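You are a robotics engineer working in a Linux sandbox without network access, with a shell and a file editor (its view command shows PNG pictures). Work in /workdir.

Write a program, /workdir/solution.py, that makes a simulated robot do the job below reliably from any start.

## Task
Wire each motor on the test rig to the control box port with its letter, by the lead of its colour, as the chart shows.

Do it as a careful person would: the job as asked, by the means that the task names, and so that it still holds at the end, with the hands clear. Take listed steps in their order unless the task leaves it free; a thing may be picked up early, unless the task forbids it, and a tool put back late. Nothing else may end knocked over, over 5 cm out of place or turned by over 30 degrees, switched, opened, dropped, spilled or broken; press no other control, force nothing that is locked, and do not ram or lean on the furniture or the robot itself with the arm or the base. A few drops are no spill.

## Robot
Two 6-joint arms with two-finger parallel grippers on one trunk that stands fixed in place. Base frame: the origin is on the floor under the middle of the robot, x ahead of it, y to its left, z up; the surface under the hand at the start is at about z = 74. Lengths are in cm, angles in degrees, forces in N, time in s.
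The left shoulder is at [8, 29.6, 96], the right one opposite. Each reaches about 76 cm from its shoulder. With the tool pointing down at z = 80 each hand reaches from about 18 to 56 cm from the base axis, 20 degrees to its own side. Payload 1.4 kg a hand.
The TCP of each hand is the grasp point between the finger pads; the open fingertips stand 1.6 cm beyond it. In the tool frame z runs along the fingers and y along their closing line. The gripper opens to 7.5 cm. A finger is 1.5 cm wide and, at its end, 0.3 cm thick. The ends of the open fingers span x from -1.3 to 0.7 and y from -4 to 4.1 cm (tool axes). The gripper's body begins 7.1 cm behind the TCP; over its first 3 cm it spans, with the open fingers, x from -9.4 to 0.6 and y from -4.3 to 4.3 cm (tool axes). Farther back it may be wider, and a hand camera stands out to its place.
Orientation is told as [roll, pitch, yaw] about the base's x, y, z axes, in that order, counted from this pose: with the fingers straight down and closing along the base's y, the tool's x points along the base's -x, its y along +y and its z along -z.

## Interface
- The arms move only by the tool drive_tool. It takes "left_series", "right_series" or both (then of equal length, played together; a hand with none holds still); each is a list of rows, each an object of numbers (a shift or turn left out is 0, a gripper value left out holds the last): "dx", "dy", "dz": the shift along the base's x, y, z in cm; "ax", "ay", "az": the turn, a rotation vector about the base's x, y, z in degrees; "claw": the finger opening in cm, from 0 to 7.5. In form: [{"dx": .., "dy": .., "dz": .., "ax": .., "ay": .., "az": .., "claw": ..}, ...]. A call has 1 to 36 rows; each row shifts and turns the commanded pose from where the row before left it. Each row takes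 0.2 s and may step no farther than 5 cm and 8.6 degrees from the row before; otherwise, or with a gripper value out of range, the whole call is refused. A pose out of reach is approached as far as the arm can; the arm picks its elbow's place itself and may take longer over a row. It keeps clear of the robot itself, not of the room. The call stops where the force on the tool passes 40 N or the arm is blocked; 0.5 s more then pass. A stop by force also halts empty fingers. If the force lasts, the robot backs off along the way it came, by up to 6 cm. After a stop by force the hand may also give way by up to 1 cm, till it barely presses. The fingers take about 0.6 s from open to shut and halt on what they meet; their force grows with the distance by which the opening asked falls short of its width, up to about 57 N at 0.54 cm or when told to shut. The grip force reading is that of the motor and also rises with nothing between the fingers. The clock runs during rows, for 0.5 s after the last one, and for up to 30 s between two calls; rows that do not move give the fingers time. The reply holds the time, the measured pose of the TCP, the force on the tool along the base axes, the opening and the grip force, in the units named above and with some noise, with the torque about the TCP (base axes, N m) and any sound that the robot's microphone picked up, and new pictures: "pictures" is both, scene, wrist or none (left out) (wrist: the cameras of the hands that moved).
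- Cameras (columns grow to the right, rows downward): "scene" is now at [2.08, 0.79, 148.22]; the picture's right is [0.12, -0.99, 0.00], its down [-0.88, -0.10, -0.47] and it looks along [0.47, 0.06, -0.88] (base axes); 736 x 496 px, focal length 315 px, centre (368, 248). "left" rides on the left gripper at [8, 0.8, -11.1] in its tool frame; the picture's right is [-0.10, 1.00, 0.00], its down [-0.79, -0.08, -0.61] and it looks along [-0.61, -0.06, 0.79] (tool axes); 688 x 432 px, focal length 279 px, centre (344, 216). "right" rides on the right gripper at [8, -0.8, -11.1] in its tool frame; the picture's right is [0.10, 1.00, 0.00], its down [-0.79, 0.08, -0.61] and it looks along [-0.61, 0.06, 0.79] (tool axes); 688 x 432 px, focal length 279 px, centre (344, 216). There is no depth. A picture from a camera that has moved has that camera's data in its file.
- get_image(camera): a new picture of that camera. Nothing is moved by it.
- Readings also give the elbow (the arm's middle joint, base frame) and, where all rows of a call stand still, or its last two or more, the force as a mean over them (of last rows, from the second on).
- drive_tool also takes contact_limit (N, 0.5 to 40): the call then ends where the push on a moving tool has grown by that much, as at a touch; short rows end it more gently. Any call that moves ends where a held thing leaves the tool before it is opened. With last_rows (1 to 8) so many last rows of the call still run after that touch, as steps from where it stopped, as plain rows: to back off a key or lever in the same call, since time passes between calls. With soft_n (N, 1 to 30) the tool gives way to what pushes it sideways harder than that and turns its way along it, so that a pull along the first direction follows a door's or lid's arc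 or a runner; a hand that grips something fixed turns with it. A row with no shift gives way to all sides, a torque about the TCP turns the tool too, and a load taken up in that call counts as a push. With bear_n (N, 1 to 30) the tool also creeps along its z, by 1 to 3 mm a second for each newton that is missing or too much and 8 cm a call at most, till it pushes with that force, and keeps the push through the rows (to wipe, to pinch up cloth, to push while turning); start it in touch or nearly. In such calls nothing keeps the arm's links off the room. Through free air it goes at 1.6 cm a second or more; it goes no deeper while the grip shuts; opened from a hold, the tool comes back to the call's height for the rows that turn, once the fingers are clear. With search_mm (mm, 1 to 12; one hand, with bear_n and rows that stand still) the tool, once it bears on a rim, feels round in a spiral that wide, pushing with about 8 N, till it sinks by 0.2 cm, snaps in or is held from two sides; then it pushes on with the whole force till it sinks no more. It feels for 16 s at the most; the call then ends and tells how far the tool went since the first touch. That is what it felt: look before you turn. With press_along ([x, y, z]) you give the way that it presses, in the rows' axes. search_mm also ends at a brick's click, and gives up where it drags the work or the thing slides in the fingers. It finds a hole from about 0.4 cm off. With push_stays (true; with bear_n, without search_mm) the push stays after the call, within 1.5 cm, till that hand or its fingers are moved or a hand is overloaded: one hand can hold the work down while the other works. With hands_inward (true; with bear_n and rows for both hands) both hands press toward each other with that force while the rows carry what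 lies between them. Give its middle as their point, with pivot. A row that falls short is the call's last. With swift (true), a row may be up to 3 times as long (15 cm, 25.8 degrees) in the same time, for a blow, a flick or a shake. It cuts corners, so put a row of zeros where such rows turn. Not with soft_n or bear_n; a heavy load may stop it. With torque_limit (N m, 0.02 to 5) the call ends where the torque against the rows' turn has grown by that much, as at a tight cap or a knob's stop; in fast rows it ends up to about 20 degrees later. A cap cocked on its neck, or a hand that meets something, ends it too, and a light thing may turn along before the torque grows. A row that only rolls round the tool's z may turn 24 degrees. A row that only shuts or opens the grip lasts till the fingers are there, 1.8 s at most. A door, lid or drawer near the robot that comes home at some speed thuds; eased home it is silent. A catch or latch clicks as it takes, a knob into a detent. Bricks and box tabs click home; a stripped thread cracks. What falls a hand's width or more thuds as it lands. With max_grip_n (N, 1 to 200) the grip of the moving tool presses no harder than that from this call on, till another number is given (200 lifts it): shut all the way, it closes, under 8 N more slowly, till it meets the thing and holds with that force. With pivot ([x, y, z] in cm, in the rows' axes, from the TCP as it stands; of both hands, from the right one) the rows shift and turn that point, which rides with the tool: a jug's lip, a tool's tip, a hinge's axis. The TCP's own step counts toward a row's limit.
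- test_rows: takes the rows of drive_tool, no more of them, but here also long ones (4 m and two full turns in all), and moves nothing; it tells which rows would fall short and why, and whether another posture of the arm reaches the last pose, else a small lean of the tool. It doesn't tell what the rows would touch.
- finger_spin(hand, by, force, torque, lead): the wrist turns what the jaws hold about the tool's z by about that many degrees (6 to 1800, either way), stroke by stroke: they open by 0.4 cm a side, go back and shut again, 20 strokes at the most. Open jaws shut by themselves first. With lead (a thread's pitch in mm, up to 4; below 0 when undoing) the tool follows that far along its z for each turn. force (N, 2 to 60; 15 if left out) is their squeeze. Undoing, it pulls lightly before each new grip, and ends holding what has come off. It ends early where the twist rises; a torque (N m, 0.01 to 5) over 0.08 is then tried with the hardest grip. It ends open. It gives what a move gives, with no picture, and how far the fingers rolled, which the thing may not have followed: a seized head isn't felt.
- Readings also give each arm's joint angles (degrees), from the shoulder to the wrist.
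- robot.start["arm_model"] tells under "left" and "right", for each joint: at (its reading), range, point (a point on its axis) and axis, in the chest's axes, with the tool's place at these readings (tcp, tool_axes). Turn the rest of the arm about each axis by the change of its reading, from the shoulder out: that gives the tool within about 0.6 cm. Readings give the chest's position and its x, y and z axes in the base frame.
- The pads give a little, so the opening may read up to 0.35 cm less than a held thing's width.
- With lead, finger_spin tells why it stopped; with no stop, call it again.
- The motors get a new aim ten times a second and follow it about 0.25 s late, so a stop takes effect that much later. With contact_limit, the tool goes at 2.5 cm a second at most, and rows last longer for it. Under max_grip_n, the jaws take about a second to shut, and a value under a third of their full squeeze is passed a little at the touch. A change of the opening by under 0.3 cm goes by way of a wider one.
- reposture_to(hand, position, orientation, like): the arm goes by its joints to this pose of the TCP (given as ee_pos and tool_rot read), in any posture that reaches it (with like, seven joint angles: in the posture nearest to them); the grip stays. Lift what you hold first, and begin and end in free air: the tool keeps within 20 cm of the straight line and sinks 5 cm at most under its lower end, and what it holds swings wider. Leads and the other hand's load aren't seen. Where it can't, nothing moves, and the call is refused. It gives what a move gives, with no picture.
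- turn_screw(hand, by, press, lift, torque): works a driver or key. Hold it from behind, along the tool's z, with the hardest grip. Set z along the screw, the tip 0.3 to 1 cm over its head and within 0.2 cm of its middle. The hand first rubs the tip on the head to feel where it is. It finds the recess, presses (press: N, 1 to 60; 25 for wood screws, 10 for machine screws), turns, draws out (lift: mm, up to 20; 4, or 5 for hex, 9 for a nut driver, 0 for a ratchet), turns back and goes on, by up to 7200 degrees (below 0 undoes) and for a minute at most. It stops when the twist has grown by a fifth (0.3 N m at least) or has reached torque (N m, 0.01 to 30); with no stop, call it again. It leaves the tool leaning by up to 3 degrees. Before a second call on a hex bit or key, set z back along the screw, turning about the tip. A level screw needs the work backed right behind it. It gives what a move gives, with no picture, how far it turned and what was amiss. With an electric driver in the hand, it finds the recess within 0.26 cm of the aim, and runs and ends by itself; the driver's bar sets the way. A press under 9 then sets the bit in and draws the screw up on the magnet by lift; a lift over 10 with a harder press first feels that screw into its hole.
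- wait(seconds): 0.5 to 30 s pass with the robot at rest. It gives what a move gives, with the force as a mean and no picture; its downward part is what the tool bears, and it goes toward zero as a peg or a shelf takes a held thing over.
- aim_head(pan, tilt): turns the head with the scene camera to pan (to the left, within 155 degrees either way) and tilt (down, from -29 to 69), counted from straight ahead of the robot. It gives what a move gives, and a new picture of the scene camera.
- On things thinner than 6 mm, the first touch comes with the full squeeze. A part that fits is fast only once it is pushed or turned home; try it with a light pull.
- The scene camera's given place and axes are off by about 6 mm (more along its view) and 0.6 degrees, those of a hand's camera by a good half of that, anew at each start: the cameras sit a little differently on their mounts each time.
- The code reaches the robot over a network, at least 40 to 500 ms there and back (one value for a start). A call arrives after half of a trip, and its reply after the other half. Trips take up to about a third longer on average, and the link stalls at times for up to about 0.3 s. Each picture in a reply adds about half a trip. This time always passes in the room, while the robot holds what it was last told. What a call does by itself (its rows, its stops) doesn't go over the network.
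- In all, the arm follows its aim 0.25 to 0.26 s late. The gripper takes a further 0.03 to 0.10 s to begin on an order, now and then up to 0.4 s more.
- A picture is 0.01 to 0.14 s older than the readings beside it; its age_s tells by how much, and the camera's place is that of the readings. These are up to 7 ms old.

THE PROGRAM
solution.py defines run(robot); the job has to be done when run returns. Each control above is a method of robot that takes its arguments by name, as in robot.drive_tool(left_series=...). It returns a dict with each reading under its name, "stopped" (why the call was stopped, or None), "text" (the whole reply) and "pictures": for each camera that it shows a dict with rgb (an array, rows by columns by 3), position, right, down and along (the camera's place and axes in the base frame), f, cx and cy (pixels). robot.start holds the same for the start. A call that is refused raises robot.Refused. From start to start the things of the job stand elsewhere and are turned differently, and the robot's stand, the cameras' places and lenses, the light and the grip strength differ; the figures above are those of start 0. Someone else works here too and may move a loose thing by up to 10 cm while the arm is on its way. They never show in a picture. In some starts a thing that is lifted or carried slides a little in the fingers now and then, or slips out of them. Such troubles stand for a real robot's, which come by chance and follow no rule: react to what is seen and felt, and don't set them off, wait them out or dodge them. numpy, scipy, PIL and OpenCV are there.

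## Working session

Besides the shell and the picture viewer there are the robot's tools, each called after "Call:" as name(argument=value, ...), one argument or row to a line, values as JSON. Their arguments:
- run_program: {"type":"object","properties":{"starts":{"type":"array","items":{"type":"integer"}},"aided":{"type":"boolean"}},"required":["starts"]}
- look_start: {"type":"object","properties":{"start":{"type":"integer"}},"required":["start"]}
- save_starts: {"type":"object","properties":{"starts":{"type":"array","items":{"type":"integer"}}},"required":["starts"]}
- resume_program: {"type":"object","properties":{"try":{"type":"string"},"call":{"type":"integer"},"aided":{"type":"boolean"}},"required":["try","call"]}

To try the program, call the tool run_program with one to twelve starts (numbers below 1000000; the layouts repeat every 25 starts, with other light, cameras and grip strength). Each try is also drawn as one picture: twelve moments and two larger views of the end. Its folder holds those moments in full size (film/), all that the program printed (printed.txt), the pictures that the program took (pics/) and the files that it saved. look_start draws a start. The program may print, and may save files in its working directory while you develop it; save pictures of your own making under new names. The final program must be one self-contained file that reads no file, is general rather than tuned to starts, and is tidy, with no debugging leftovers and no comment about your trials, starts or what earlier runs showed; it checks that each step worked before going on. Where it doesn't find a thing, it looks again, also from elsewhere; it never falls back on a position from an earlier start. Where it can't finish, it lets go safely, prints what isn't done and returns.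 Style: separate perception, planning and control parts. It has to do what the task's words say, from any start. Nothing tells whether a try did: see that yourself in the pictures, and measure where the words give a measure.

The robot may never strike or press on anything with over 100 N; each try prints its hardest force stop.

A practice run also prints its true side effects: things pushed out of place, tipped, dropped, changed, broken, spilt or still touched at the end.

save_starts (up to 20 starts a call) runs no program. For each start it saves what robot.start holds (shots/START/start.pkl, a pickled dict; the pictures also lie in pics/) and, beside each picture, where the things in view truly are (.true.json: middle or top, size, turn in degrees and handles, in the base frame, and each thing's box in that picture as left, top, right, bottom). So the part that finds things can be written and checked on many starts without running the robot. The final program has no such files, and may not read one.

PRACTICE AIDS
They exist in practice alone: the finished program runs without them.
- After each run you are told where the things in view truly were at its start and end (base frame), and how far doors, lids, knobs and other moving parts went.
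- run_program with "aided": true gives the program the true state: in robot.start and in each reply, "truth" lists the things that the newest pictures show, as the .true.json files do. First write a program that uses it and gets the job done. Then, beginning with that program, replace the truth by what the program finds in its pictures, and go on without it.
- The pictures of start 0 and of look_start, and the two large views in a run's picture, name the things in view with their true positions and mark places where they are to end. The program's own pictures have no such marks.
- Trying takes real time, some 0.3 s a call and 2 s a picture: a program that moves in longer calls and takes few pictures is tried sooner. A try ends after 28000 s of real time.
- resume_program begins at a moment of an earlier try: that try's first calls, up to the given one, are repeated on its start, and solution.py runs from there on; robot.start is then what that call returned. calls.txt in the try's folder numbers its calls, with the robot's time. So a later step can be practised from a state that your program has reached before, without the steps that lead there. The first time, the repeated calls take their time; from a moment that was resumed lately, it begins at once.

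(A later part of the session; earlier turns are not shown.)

Call:
run_program(
  starts=[0,1,3,8],
)

```text
start 0: the program ran to its end; ended at 561 s after 254 calls; force stops 0; side effects: none; picture: runs/014_start0/film.png
truly, at the start (base frame, cm): blue motor lead middle [35.8, 33.2, 74.3]; blue plug middle [46.5, 37.9, 74.6], turned -81.0 degrees; blue plug middle [47.4, 31.9, 74.6], turned -81.0 degrees; yellow motor lead middle [28.6, 19.8, 74.3]; yellow plug middle [40.3, 20.7, 74.6], turned -101.0 degrees; yellow plug middle [39.1, 14.8, 74.6], turned -101.0 degrees; green motor lead middle [33.8, 6.0, 74.3]; green plug middle [45.5, 6.6, 74.6], turned -102.0 degrees; green plug middle [44.2, 0.8, 74.6], turned -102.0 degrees; red motor lead middle [31.0, -7.4, 74.3]; red plug middle [42.6, -6.3, 74.6], turned -100.0 degrees; red plug middle [41.6, -12.2, 74.6], turned -100.0 degrees
truly, at the end (base frame, cm): blue motor lead middle [41.2, -5.0, 76.2]; blue plug middle [51.2, 5.8, 77.4], turned -90.0 degrees; blue plug middle [51.2, -16.0, 77.4], turned -90.0 degrees; yellow motor lead middle [40.1, -3.0, 75.7]; yellow plug middle [51.2, 1.4, 77.4], turned -90.0 degrees; yellow plug middle [51.2, -7.5, 77.4], turned -90.0 degrees; green motor lead middle [41.3, 21.1, 75.7]; green plug middle [51.2, 32.0, 77.4], turned -90.0 degrees; green plug middle [51.2, 10.2, 77.4], turned -90.0 degrees; red motor lead middle [40.1, 18.8, 75.8]; red plug middle [51.2, 23.5, 77.4], turned -90.0 degrees; red plug middle [51.2, 14.6, 77.4], turned -90.0 degrees
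All four motors are wired.

start 1: the program ran to its end; ended at 639 s after 289 calls; force stops 3, the hardest at 40 N; side effects: none; picture: runs/014_start1/film.png
truly, at the start (base frame, cm): blue motor lead middle [31.1, 21.7, 74.3]; blue plug middle [40.5, 28.6, 74.6], turned -69.0 degrees; blue plug middle [42.7, 23.0, 74.6], turned -69.0 degrees; yellow motor lead middle [25.2, 4.6, 74.3]; yellow plug middle [36.0, 9.0, 74.6], turned -83.0 degrees; yellow plug middle [36.7, 3.0, 74.6], turned -83.0 degrees; green motor lead middle [28.4, -5.3, 74.3]; green plug middle [39.5, -1.7, 74.6], turned -87.0 degrees; green plug middle [39.8, -7.7, 74.6], turned -87.0 degrees; red motor lead middle [31.5, -17.6, 74.3]; red plug middle [42.5, -13.7, 74.6], turned -85.0 degrees; red plug middle [43.0, -19.7, 74.6], turned -85.0 degrees; wiring chart middle [66.9, -1.1, 83.8], turned -94.0 degrees
truly, at the end (base frame, cm): blue motor lead middle [39.0, -13.1, 75.4]; blue plug middle [46.1, 0.5, 77.4], turned -79.0 degrees; blue plug middle [49.7, -27.0, 74.6], turned -122.0 degrees; yellow motor lead middle [35.1, -7.9, 75.7]; yellow plug middle [46.2, -3.6, 77.4], turned -90.0 degrees; yellow plug middle [46.2, -12.5, 77.4], turned -91.0 degrees; green motor lead middle [36.4, 16.2, 75.6]; green plug middle [46.2, 27.0, 77.4], turned -90.0 degrees; green plug middle [46.2, 5.2, 77.4], turned -90.0 degrees; red motor lead middle [35.0, 13.9, 75.7]; red plug middle [46.2, 18.5, 77.4], turned -90.0 degrees; red plug middle [46.0, 9.6, 77.4], turned -91.0 degrees
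Trying anew: the left arm fell short.
Trying anew: the left arm fell short.
Trying anew: the rig is not seen.
Trying anew: the rig is not seen.
Not done, as no plug is found within reach. Still to be plugged in: blue.

start 3: the program ran to its end; ended at 733 s after 333 calls; force stops 1, the hardest at 40 N; side effects: rig lead z is still touched; picture: runs/014_start3/film.png
truly, at the start (base frame, cm): blue motor lead middle [35.8, 33.2, 74.3]; blue plug middle [46.7, 37.4, 74.6], turned -84.0 degrees; blue plug middle [47.4, 31.5, 74.6], turned -84.0 degrees; yellow motor lead middle [32.0, 15.1, 74.3]; yellow plug middle [43.6, 13.7, 74.6], turned -112.0 degrees; yellow plug middle [41.3, 8.1, 74.6], turned -112.0 degrees; green motor lead middle [36.0, -3.8, 74.4]; green plug middle [46.8, 0.9, 74.6], turned -82.0 degrees; green plug middle [47.6, -5.1, 74.6], turned -82.0 degrees; red motor lead middle [26.0, -7.3, 74.3]; red plug middle [37.4, -4.8, 74.6], turned -93.0 degrees; red plug middle [37.1, -10.8, 74.6], turned -93.0 degrees
truly, at the end (base frame, cm): blue motor lead middle [21.5, -34.2, 84.0]; blue plug middle [25.9, -18.7, 74.8], turned 42.0 degrees; blue plug middle [24.8, -45.8, 97.6], turned -139.0 degrees; yellow motor lead middle [40.1, -3.0, 75.8]; yellow plug middle [51.2, 1.3, 77.4], turned -89.0 degrees; yellow plug middle [51.2, -7.5, 77.4], turned -90.0 degrees; green motor lead middle [41.3, 21.2, 75.7]; green plug middle [51.2, 32.0, 77.4], turned -90.0 degrees; green plug middle [51.2, 10.2, 77.4], turned -92.0 degrees; red motor lead middle [40.0, 18.9, 75.8]; red plug middle [51.2, 23.5, 77.4], turned -90.0 degrees; red plug middle [51.0, 14.6, 77.4], turned -90.0 degrees
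Trying anew: the rig is not seen.
Trying anew: the rig is not seen.
Trying anew: the rig is not seen.
Trying anew: the rig is not seen.
Trying anew: the rig is not seen.
Trying anew: the rig is not seen.
Trying anew: the rig is not seen.
Trying anew: the rig is not seen.
Not done, as no plug is found within reach. Still to be plugged in: blue.

start 8: the program ran to its end; ended at 717 s after 306 calls; force stops 0; side effects: none; picture: runs/014_start8/film.png
truly, at the start (base frame, cm): blue motor lead middle [36.6, 17.6, 74.4]; blue plug middle [43.9, 26.9, 74.6], turned -53.0 degrees; blue plug middle [47.2, 21.9, 74.6], turned -52.0 degrees; yellow motor lead middle [30.0, 17.3, 74.4]; yellow plug middle [41.2, 13.8, 74.6], turned -121.0 degrees; yellow plug middle [37.9, 8.9, 74.7], turned -124.0 degrees; green motor lead middle [35.5, 8.3, 74.4]; green plug middle [47.1, 6.7, 74.6], turned -111.0 degrees; green plug middle [44.8, 1.1, 74.6], turned -114.0 degrees; red motor lead middle [31.0, -14.4, 74.3]; red plug middle [42.1, -10.9, 74.6], turned -88.0 degrees; red plug middle [42.4, -16.9, 74.6], turned -88.0 degrees; wiring chart middle [69.9, 3.7, 83.8], turned -90.0 degrees
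truly, at the end (base frame, cm): blue motor lead middle [39.0, 2.1, 75.3]; blue plug middle [51.2, 0.8, 77.4], turned -90.0 degrees; blue plug middle [36.1, -3.0, 75.7], turned -14.0 degrees; yellow motor lead middle [42.2, -1.0, 75.8]; yellow plug middle [50.1, -0.9, 74.9], turned -136.0 degrees; yellow plug middle [51.2, -12.5, 77.4], turned -91.0 degrees; green motor lead middle [42.5, 13.4, 76.1]; green plug middle [51.2, 26.9, 77.4], turned -88.0 degrees; green plug middle [51.2, 5.2, 77.4], turned -90.0 degrees; red motor lead middle [40.9, 10.4, 76.0]; red plug middle [51.2, 18.4, 77.4], turned -88.0 degrees; red plug middle [51.1, 9.5, 77.3], turned -86.0 degrees
Trying anew: the left arm fell short.
Trying anew: the red plug has slid in the fingers.
Trying anew: the yellow plug can't be reached this way.
Trying anew: the yellow plug can't be reached this way.
Trying anew: the yellow plug can't be reached this way.
Trying anew: the fingers don't hold the blue plug.
Trying anew: the blue plug can't be reached this way.
Trying anew: the fingers don't hold the blue plug.
Trying anew: the blue plug can't be reached this way.
Trying anew: the blue plug can't be reached this way.
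Not done, as too many moves. Still to be plugged in: blue, yellow.
```

```bash
cd /workdir; python3 dev/lg.py runs/014_start{0,1,3,8}
```

```text
== runs/014_start0

#8 bL (-6,30,8)>(-7,40,0)
#15 bL (-5,24,-16)>(-13,34,0)
#22 yL (-12,13,-9)>(-10,28,0)
#29 yL (-13,7,-39)>(-13,24,0)
#36 gL (-7,-1,-8)>(-10,9,0)
#43 gL (-8,-7,-17)>slot1 | al0.12,-0.1,0.18 h-0.,-0.12,0 T0.22,-0.11,0.13 P7:0.33,-0.16,-0.04 P15:0.88,-0.22,0.05 SNAP
#58 gL (-8,11,23)>slot0 | al0.06,0.03,-0.04 h0.06,-0.02,-0 T0.04,-0.02,0.05 P7:0.42,0.03,0.04 P15:0.8,0.04,0.06 SNAP
#70 rL (-10,-14,-12)>(-10,-2,0)
#77 rL (-11,-20,-29)>(-7,-8,0)
#86 rL (-10,-1,13)>slot0 | al0.06,-0.02,-0.04 h0.05,-0.05,-1 T0.13,-0.11,0.08 P7:0.31,-0.09,0.09 P15:0.84,-0.15,0.07 SNAP
#98 rL (-7,-7,-47)>slot1 | al-0.01,-0.03,-0.01 h-0.07,-0.06,-2 T0.12,-0.05,0.04 P7:0.35,-0.05,0.06 P15:0.78,-0.25,0.04 SNAP
#111 yL (-13,24,2)>(-10,12,0)
#119 yL (-11,28,22)>(-7,20,25)
#127 yL (-10,12,-1)>(-7,-3,0)
#134 yL (-8,19,25)>(-13,3,0)
#141 yR (-9,-2,4)>slot1 | al-0.05,-0.03,-0. h0.21,0.03,-2 T0.06,-0.02,-0. P7:0.37,0.07,0.05 P15:0.83,0.02,0.02 SNAP
#154 yL (-12,3,53)>slot0 | al-0.03,-0.05,0.21 h0.25,-0.04,-3 T0.17,-0.18,0.31 P7:0.13,-0.13,0.13 | al0.01,-0.05,0.06 h0.26,-0.04,-3 T0.2,0.,-0.33 P7:0.05,0.07,-0.45 | al0.08,-0.03,0.01 h0.26,-0.05,-3 T0.18,0.04,0.03 P7:0.49,-0.07,0.05 P15:0.85,-0.18,0.05 SNAP
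#186 bL (-13,35,3)>(-7,20,25)
#193 bL (-10,39,47)>(-13,26,0)
#200 bL (-12,26,10)>(-13,26,0)
#207 bL (-8,19,9)>(-13,3,0)
#214 bL (-12,26,37)>(-7,10,0)
#221 bL (-13,3,-26)>(-7,-10,0)
#228 bL (-7,10,16)>slot0 | al0.,-0.03,0.01 h0.2,-0.09,2 T0.23,0.06,-0.08 P7:0.6,-0.18,0.01 P15:1.16,0.,-0.01 SNAP
#241 bR (-7,-11,-9)>slot1 | al-0.01,0.01,0.01 h0.17,-0.09,-1 T0.15,-0.01,-0.02 P7:0.46,0.09,0.02 P15:0.88,0.2,0.04 SNAP 
 end: r11 g11 b11 y11 call 254
== runs/014_start1

#8 bL (-7,26,19)>(-7,42,0)
#15 bL (-5,21,-30)>(-10,36,0)
#22 yL (-12,6,8)>(-10,20,0)
#29 yL (-11,0,-30)>(-7,14,0)
#36 yL (-10,20,15)>(-7,32,0)
#43 yL (-7,14,-26)>(-10,26,0)
#50 gL (-8,-5,3)>(-10,9,0)
#57 gL (-8,-10,-22)>slot1 | al-0.05,-0.12,0.25 h-0.08,-0.07,-1 T0.11,0.17,0.11 P7:0.3,0.01,0.09 P15:0.71,-0.19,0.1 SNAP
#72 gL (-8,11,25)>slot0 | al0.06,0.03,-0.01 h-0.12,-0.04,-1 T0.16,-0.05,0.05 P7:0.4,0.,0.06 P15:0.89,-0.05,0.04 SNAP
#85 rR (-5,-17,2)>(-7,-2,0)
#92 rR (-5,-22,-30)>(-7,-8,0) lag [0.37 0.19 0.92 0.19 -0.1 0.17] [] call 99
#100 rL (-7,-2,12)>slot0 | al-0.05,-0.03,0.04 h-0.17,-0.03,-1 T0.04,-0.12,0.03 P7:0.38,0.02,0.08 P15:0.75,-0.17,0.06 SNAP
#114 rL (-7,-7,-47)>slot1 | al0.06,0.04,-0. h-0.28,-0.04,-2 T0.05,0.07,0.15 P7:0.37,-0.1,0.15 P15:0.56,-0.03,0.11 P21:0.52,-0.08,0.12 STOP( the force on the tool passe) P26:0.63,0.12,0.15 lag [-2.42 0.21 0.78 1.12 4.63 -1.48] [] call 126 SETBACK the left arm fell short call 126
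     before: r10(-7,-7,-47) g11 b00(-8,42,4)(-10,36,2) y00(-8,31,3)(-10,26,4) call 114 lag [1.55 -0.44 -1.07 -1.94 -2.26 0.81] [] call 127
#131 rL (-7,9,-13)>slot1 | al0.06,-0.03,0. h-0.37,0.02,-1 T0.06,0.02,0.09 P7:0.31,-0.03,0.1 P15:0.52,0.05,0.13 P21:0.49,0.04,0.11 STOP( the force on the tool passe) P26:0.57,0.18,0.13 lag [-1.99 0.16 0.81 0.64 4.01 -1.24] [] call 144 lag [1.19 -0.55 -0.77 -1.58 -2.08 0.43] [] call 145 | al-0.03,-0.01,0.03 h-0.43,0.03,-0 T-0.02,0.01,0.06 P7:0.2,-0.11,0.1 P15:0.4,-0.17,0.07 SNAP
#155 yL (-10,26,2)>(-10,12,0) STOP( the force on the tool passe) SETBACK the left arm fell short call 157
     before: r11 g11 b00(-8,42,4)(-10,36,2) y00(-8,31,3)(-10,26,2) call 155
#159 yL steep (-10,26,2)>(-10,12,0)
#168 yL (-8,31,27)>(-7,20,25)
#175 yL (-10,12,-12)>(-7,-3,0)
#182 yL (-7,19,23)>(-10,2,-25)
#189 yR (-8,-2,-12)>slot1 lag [0.4 0.24 0.96 0.23 -0.73 0.17] [] call 195 | al0.07,0.04,-0.03 h-0.14,-0.15,-2 T0.14,0.09,0.01 P7:0.43,0.14,0.06 P15:0.9,0.13,0.07 SNAP
#204 yL (-8,2,38)>slot0 | al0.08,0.03,0.01 h0.12,-0.06,-2 T0.12,-0.,0.03 P7:0.34,-0.11,0.04 P15:0.74,-0.22,0.02 SNAP
#216 bL (-10,36,2)>(-7,20,25)
#225 bL (-9,41,49)>(-10,26,25)
#233 bL (-7,19,5)>(-10,3,-25)
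#240 bL (-10,25,28)>(-7,10,0)
#247 bL (-10,3,-23)>(-7,-10,0) down [-0.06 0.03 -0.38] lag [0.56 -0.28 1.01 0.25 -0.77 -0.03] [] call 255
#256 bL (-7,11,17)>slot0 | al0.02,0.01,-0.01 h0.05,-0.16,1 T0.16,0.04,-0.13 P7:0.6,-0.11,-0.07 P15:0.91,-0.19,-0.09 P21:0.89,-0.17,-0.11 SNAP
#270 bR (-7,-11,-12)>slot1 SETBACK the rig is not seen call 275
     before: r11 g11 b10(-7,-11,-12) y11 call 270
#279 bR (-6,-28,-60)>slot1 SETBACK the rig is not seen call 285
     before: r11 g11 b10(-6,-28,-60) y11 call 279 
 end: r11 g11 b10(2,-30,-20) y11 call 289
== runs/014_start3

#8 bL (-6,29,3)>(-7,40,0)
#15 bL (-5,24,-23)>(-13,34,0)
#22 yL (-9,6,-23)>(-10,18,0)
#29 yL (-11,0,-28)>(-7,12,0)
#37 yL (-10,18,8)>(-7,30,0)
#44 yL (-7,12,-29)>(-13,24,0)
#51 gL (-6,-7,7)>(-7,9,0)
#58 gL (-5,-13,-16)>slot1 | al0.,-0.01,0.03 h-0.22,-0.08,0 T0.04,-0.03,0.09 P7:0.25,-0.08,0.1 P15:0.77,-0.02,0.1 SNAP
#71 gL (-6,9,11)>slot0 | al0.02,0.05,-0.04 h0.02,-0.09,-1 T0.11,0.01,-0.24 P7:0.03,0.04,-0.34 | al-0.07,0.03,0.05 h-0.05,-0.05,-1 T0.1,-0.,0.03 P7:0.41,-0.08,0.05 P15:0.82,-0.03,0.04 SNAP
#91 rL (-15,-8,10)>(-13,-2,0) lag [0.54 -0.47 1.22 -0.61 -1.82 0.04] [] call 99
#100 rL (-15,-19,-28)>(-7,-8,0)
#109 rL (-12,-1,9)>slot0 | al-0.02,0.,0.03 h0.11,-0.2,-1 T0.18,-0.04,0.01 P7:0.42,0.03,-0.02 P15:1.02,-0.15,0.01 SNAP
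#125 rL (-8,-6,-51)>slot1 | al-0.05,-0.03,0.01 h-0.07,-0.13,-3 T0.16,-0.06,0.07 P7:0.36,-0.11,0.11 P15:0.69,-0.12,0.12 P21:0.64,-0.15,0.07 STOP( the force on the tool passe) P26:0.83,0.09,0.11 SNAP
#142 yL (-13,24,-4)>(-10,12,0)
#151 yL (-9,29,21)>(-7,20,25)
#160 yL (-10,12,-12)>(-10,-3,0) lag [0.46 -0.2 0.91 -0.09 -0.92 -0.37] [] call 168
#169 yL (-8,19,27)>(-13,3,0)
#176 yR (-12,-2,-3)>slot1 | al0.07,0.06,0.15 h-0.14,-0.09,-2 T0.05,-0.04,0.16 P7:0.28,0.05,0.14 P15:0.76,0.09,0.17 SNAP
#191 yL (-12,3,52)>slot0 | al-0.1,-0.03,0.01 h0.1,-0.13,-3 T0.12,-0.11,0.06 P7:0.32,-0.06,0.05 P15:0.82,-0.16,0.04 SNAP
#208 bL (-13,34,0)>(-7,20,25) lag [0.7 0.11 0.83 -0.14 -1.5 0.13] [] call 216
#217 bL (-10,39,45)>(-13,26,0) lag [0.27 0.53 0.93 0.55 0.15 0.5] [] call 225
#226 bL (-8,19,3)>(-13,4,-25)
#235 bL (-12,26,25)>(-7,10,0)
#244 bL (-13,5,-29)>(-7,-10,0) lag [0.44 -0.14 0.93 -0.34 -0.82 -0.24] [] call 252
#253 bL (-7,11,15)>slot0 SETBACK the rig is not seen call 257
     before: r11 g11 b00(-7,11,15)(-7,-10,-17) y11 call 253
#261 bL (-8,-1,0)>slot0 SETBACK the rig is not seen call 266
     before: r11 g11 b00(-8,-1,0)(-7,-10,-14) y11 call 261
#270 bR (-7,-1,-1)>slot0 SETBACK the rig is not seen call 275
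     before: r11 g11 b00(-7,-1,-1)(-7,-10,-13) y11 call 270
#279 bL (-7,-2,-2) sk-12>slot0 SETBACK the rig is not seen call 283
     before: r11 g11 b00(-7,-2,-2)(-7,-10,-12) y11 call 279
#287 bR (-7,-1,2) sk-12>slot0 SETBACK the rig is not seen call 293
     before: r11 g11 b00(-7,-1,2)(-7,-10,-12) y11 call 287
#297 bL (-7,-2,-3) sk12>slot0 SETBACK the rig is not seen call 301
     before: r11 g11 b00(-7,-2,-3)(-7,-11,-13) y11 call 297
#305 bR (-7,-2,0) sk12>slot0 | al0.1,-0.06,-0. h-0.,-0.09,-1 T0.05,0.21,0.1 P7:0.23,0.09,0.11 P15:0.76,0.19,0.04 SNAP
#317 bR (-7,-11,-7)>slot1 SETBACK the rig is not seen call 321
     before: r11 g11 b10(-7,-11,-7) y11 call 317
#325 bR (-7,-24,-41)>slot1 SETBACK the rig is not seen call 329
     before: r11 g11 b10(-7,-24,-41) y11 call 325 
 end: r11 g11 b00(-27,-27,70) y11 call 333
== runs/014_start8

#8 bL (-9,24,36)>(-7,40,0)
#15 bL (-3,20,17)>(-12,34,80)
#22 gL (-12,6,-52)>slot1 | al0.08,-0.04,0.11 h0.07,-0.06,-2 T0.14,-0.1,0.27 P7:-0.15,0.07,-0.27 | al0.06,-0.01,0.04 h0.04,-0.05,-2 T0.22,-0.1,-0.13 P7:0.36,-0.05,0.05 P15:0.88,-0.1,0.02 SNAP
#43 gL (-5,6,-70)>slot0 | al0.08,-0.,-0.06 h0.09,-0.05,-1 T0.05,0.03,-0.18 P7:0.44,0.03,-0. P15:0.87,0.03,0. SNAP
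#55 rL (-10,-14,3)>(-10,-2,0)
#62 rR (-10,-20,-24)>(-7,-8,0)
#69 rL (-10,-2,13)>slot0 | al-0.07,0.05,-0.02 h0.21,-0.07,-1 T0.1,0.12,-0.24 P7:-0.02,0.2,-0.39 | al0.08,-0.01,-0.02 h0.2,-0.06,-1 T0.09,-0.03,0.01 P7:0.36,-0.08,0.01 P15:0.86,-0.08,0.02 SNAP
#89 rL (-7,-7,-52)>slot1 | al0.08,-0.02,0.02 h0.08,0.01,-2 T0.15,-0.05,0.02 P7:0.41,-0.04,0.01 P15:0.91,-0.06,0.01 SNAP
#101 yL (-14,13,-58)>(-10,-6,0)
#108 yL (-3,14,-7)>(-7,0,0) lag [1.17 -0.39 -0.14 -0.94 -2.35 0.1] [] call 110 down [1.06 -0.36 -0.05] lag [-3.01 0.61 0.12 0.94 6.77 0.53] [] call 114 SETBACK the left arm fell short call 114
     before: r11 g11 b00(-16,25,71)(-16,22,117) y00(-3,14,-7)(-9,-6,-48) call 108
#117 rL (-4,-3,-47)>slot0 lag [-0.21 0.46 -1.11 1.11 0.58 0.64] [] call 119 down [-0.29 0.56 -0.02] lag [0.91 -1.25 1.24 -0.48 -3.04 -0.99] [] call 123 SETBACK the red plug has slid in the fingers call 123
     before: r01(-4,-3,-47) g11 b00(-16,25,73)(-17,22,115) y00(-3,-1,-141)(-9,-6,-42) call 117
#127 rL (-7,16,8)>slot0 | al-0.06,-0.01,-0.01 h0.01,-0.07,-0 T0.09,-0.03,-0.2 P7:0.56,-0.09,0.04 P15:1.05,-0.13,0.06 SNAP
#141 bL steep (-17,22,117) sk-12>(-7,8,-25) lag [0.78 0.09 0.83 1.2 -0.76 0.17] [] call 148
#149 yR (-8,-7,-33)>slot1 | al0.08,0.05,-0.05 h0.21,-0.11,-2 T0.13,0.08,0.07 P7:0.46,0.04,0.08 P15:0.9,0.11,0.09 SNAP
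#162 yL reversed (-2,-3,-151) sk-25>(-12,-9,80) SETBACK the yellow plug can't be reached this way call 163
     before: r11 g11 b00(-17,19,71)(-8,11,27) y01(-2,-3,-151) call 162
#165 yR reversed (-2,-3,-148) sk-25>(-12,-9,-80) SETBACK the yellow plug can't be reached this way call 166
     before: r11 g11 b00(-17,19,71)(-8,11,24) y01(-2,-3,-148) call 165
#168 bL (-17,19,70)>(-13,15,25)
#175 yL reversed (-2,-3,-147) sk-25>(-12,-9,80) SETBACK the yellow plug can't be reached this way call 176
     before: r11 g11 b00(-13,15,40)(-8,11,24) y01(-2,-3,-147) call 175
#178 bL (-8,11,24)>(-13,-8,-25) onside
#186 bL (-13,16,52)>slot0 | al-0.03,-0.,0.06 h0.22,-0.,-1 T0.07,-0.08,0.05 P7:0.25,-0.25,0.1 P15:0.8,-0.11,0.05 SNAP
#200 bR (-15,-6,-55)>slot1 down [-0.11 -0.17 -0.44] width 1.09 lag [1.14 0.57 1.87 4.45 -0.52 -2.22] [] call 208
#209 bR (-15,-6,-59) sk12>slot1 onside width 1.25 SETBACK the fingers don't hold the blue plug call 213
     before: r11 g11 b10(-15,-6,-59) y01(-2,-4,-176) call 209 lag [0.27 0.55 0.85 1.31 0.31 0.18] [] call 215
#216 bR (-16,-5,-60)>slot1 onside SETBACK the blue plug can't be reached this way call 217
     before: r11 g11 b10(-16,-5,-60) y01(-2,-4,-175) call 216
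#219 bL (-16,-5,-60)>(-13,-15,0) width 1.09 lag [0.71 0.07 1.28 2.04 1.84 1.68] [] call 225
#226 bL (-16,-5,-57)>(-13,-15,0) width 1.09 lag [0.93 -0.44 1.5 -1.9 -2.99 0.53] [] call 230 lag [0.73 -0.41 0.77 1.36 -1.67 -1.64] [] call 232
#233 bL (-16,-6,-76)>(-13,-15,0) width 1.68 SETBACK the fingers don't hold the blue plug call 238
     before: r11 g11 b10(-16,-6,-76) y01(-2,-4,178) call 233
#241 bR (-16,-6,-76) sk25>slot1 onside width 1.01 lag [0.73 0.28 1.13 2.44 0.26 -1.01] [] call 249
#250 bR leaning back (-17,-6,-64)>(-13,-26,0) width 1.09 lag [0.73 0.28 1.28 2.9 0.64 0.28] [] call 259
#260 bR leaning back (-17,-6,-67)>(-13,-26,0) width 1.09 lag [0.64 0.32 1.27 2.61 0.84 0.28] [] call 268
#269 bR leaning back (-17,-6,-68)>(-13,-26,0) SETBACK the blue plug can't be reached this way call 270
     before: r11 g11 b10(-17,-6,-68) y01(-2,-4,-176) call 269
#272 bR (-17,-6,-69) sk25>slot1 onside width 1.09 lag [0.7 0.36 1.21 2.34 0.26 -1.14] [] call 278
#279 bR (-17,-6,-77) sk25>slot1 onside down [-0.02 -0.22 -0.38] width 1.13 lag [-3.39 -17.65 8.21 -15.53 10.54 17.22] ["right hand out of reach, approached as far as the arm can: row 12 (row 12: the arm would meet the robot's
#289 bR steep (-16,-6,-63)>(-10,-27,0) width 1.09 lag [0.59 0.18 0.96 2.72 0.16 -0.51] [] call 295
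#296 bR steep (-16,-6,-61)>(-10,-27,0) width 1.09 lag [0.59 0.19 1.04 2.62 0.25 -0.44] [] call 302
#303 bR steep (-16,-6,-58)>(-10,-27,0) onside SETBACK the blue plug can't be reached this way call 304
     before: r11 g11 b10(-16,-6,-58) y01(-2,-4,-52) call 303 
 end: r11 g11 b10(-16,-6,-58) y01(-2,-4,-52) call 306
```

```bash
cd /workdir; ls; ls dev runs src; wc -l src/*.py; cat dev/build.sh
```

```text
dev
pics
runs
shots
solution.py
src
start0
v
dev:
ba.pkl
ba.py
ba2.pkl
ba2.py
build.sh
cam0.py
col.py
crop.py
edge0.py
ex2.py
exbase.py
fing.py
fing2.py
fv.pkl
held.pkl
held_data.py
kin0.py
lg.py
m1.py
m2.py
mont.py
poses.pkl
sol.py
sol_010.py
stiff.py
t1.py
t2.py
t3.py
t4.py
t5.py
t6.py
t7.py
t8.py
top.py
views.pkl

runs:
002_start1
004_start0
005_start0
006_start0
007_start0
008_start0
009_start1
009_start14
009_start16
009_start2
009_start5
009_start7
010_start0
010_start1
010_start2
010_start5
011_start1
012_start0
013_start10
013_start3
013_start4
013_start6
013_start8
013_start9
014_start0
014_start1
014_start3
014_start8

src:
a_model.py
b_perception.py
c_planning.py
d_control.py
e_debug.py
  123 src/a_model.py
  441 src/b_perception.py
  265 src/c_planning.py
  471 src/d_control.py
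   18 src/e_debug.py
 1318 total
cd /workdir; cat src/[a-z]_*.py > ${1:-dev/sol.py}
```

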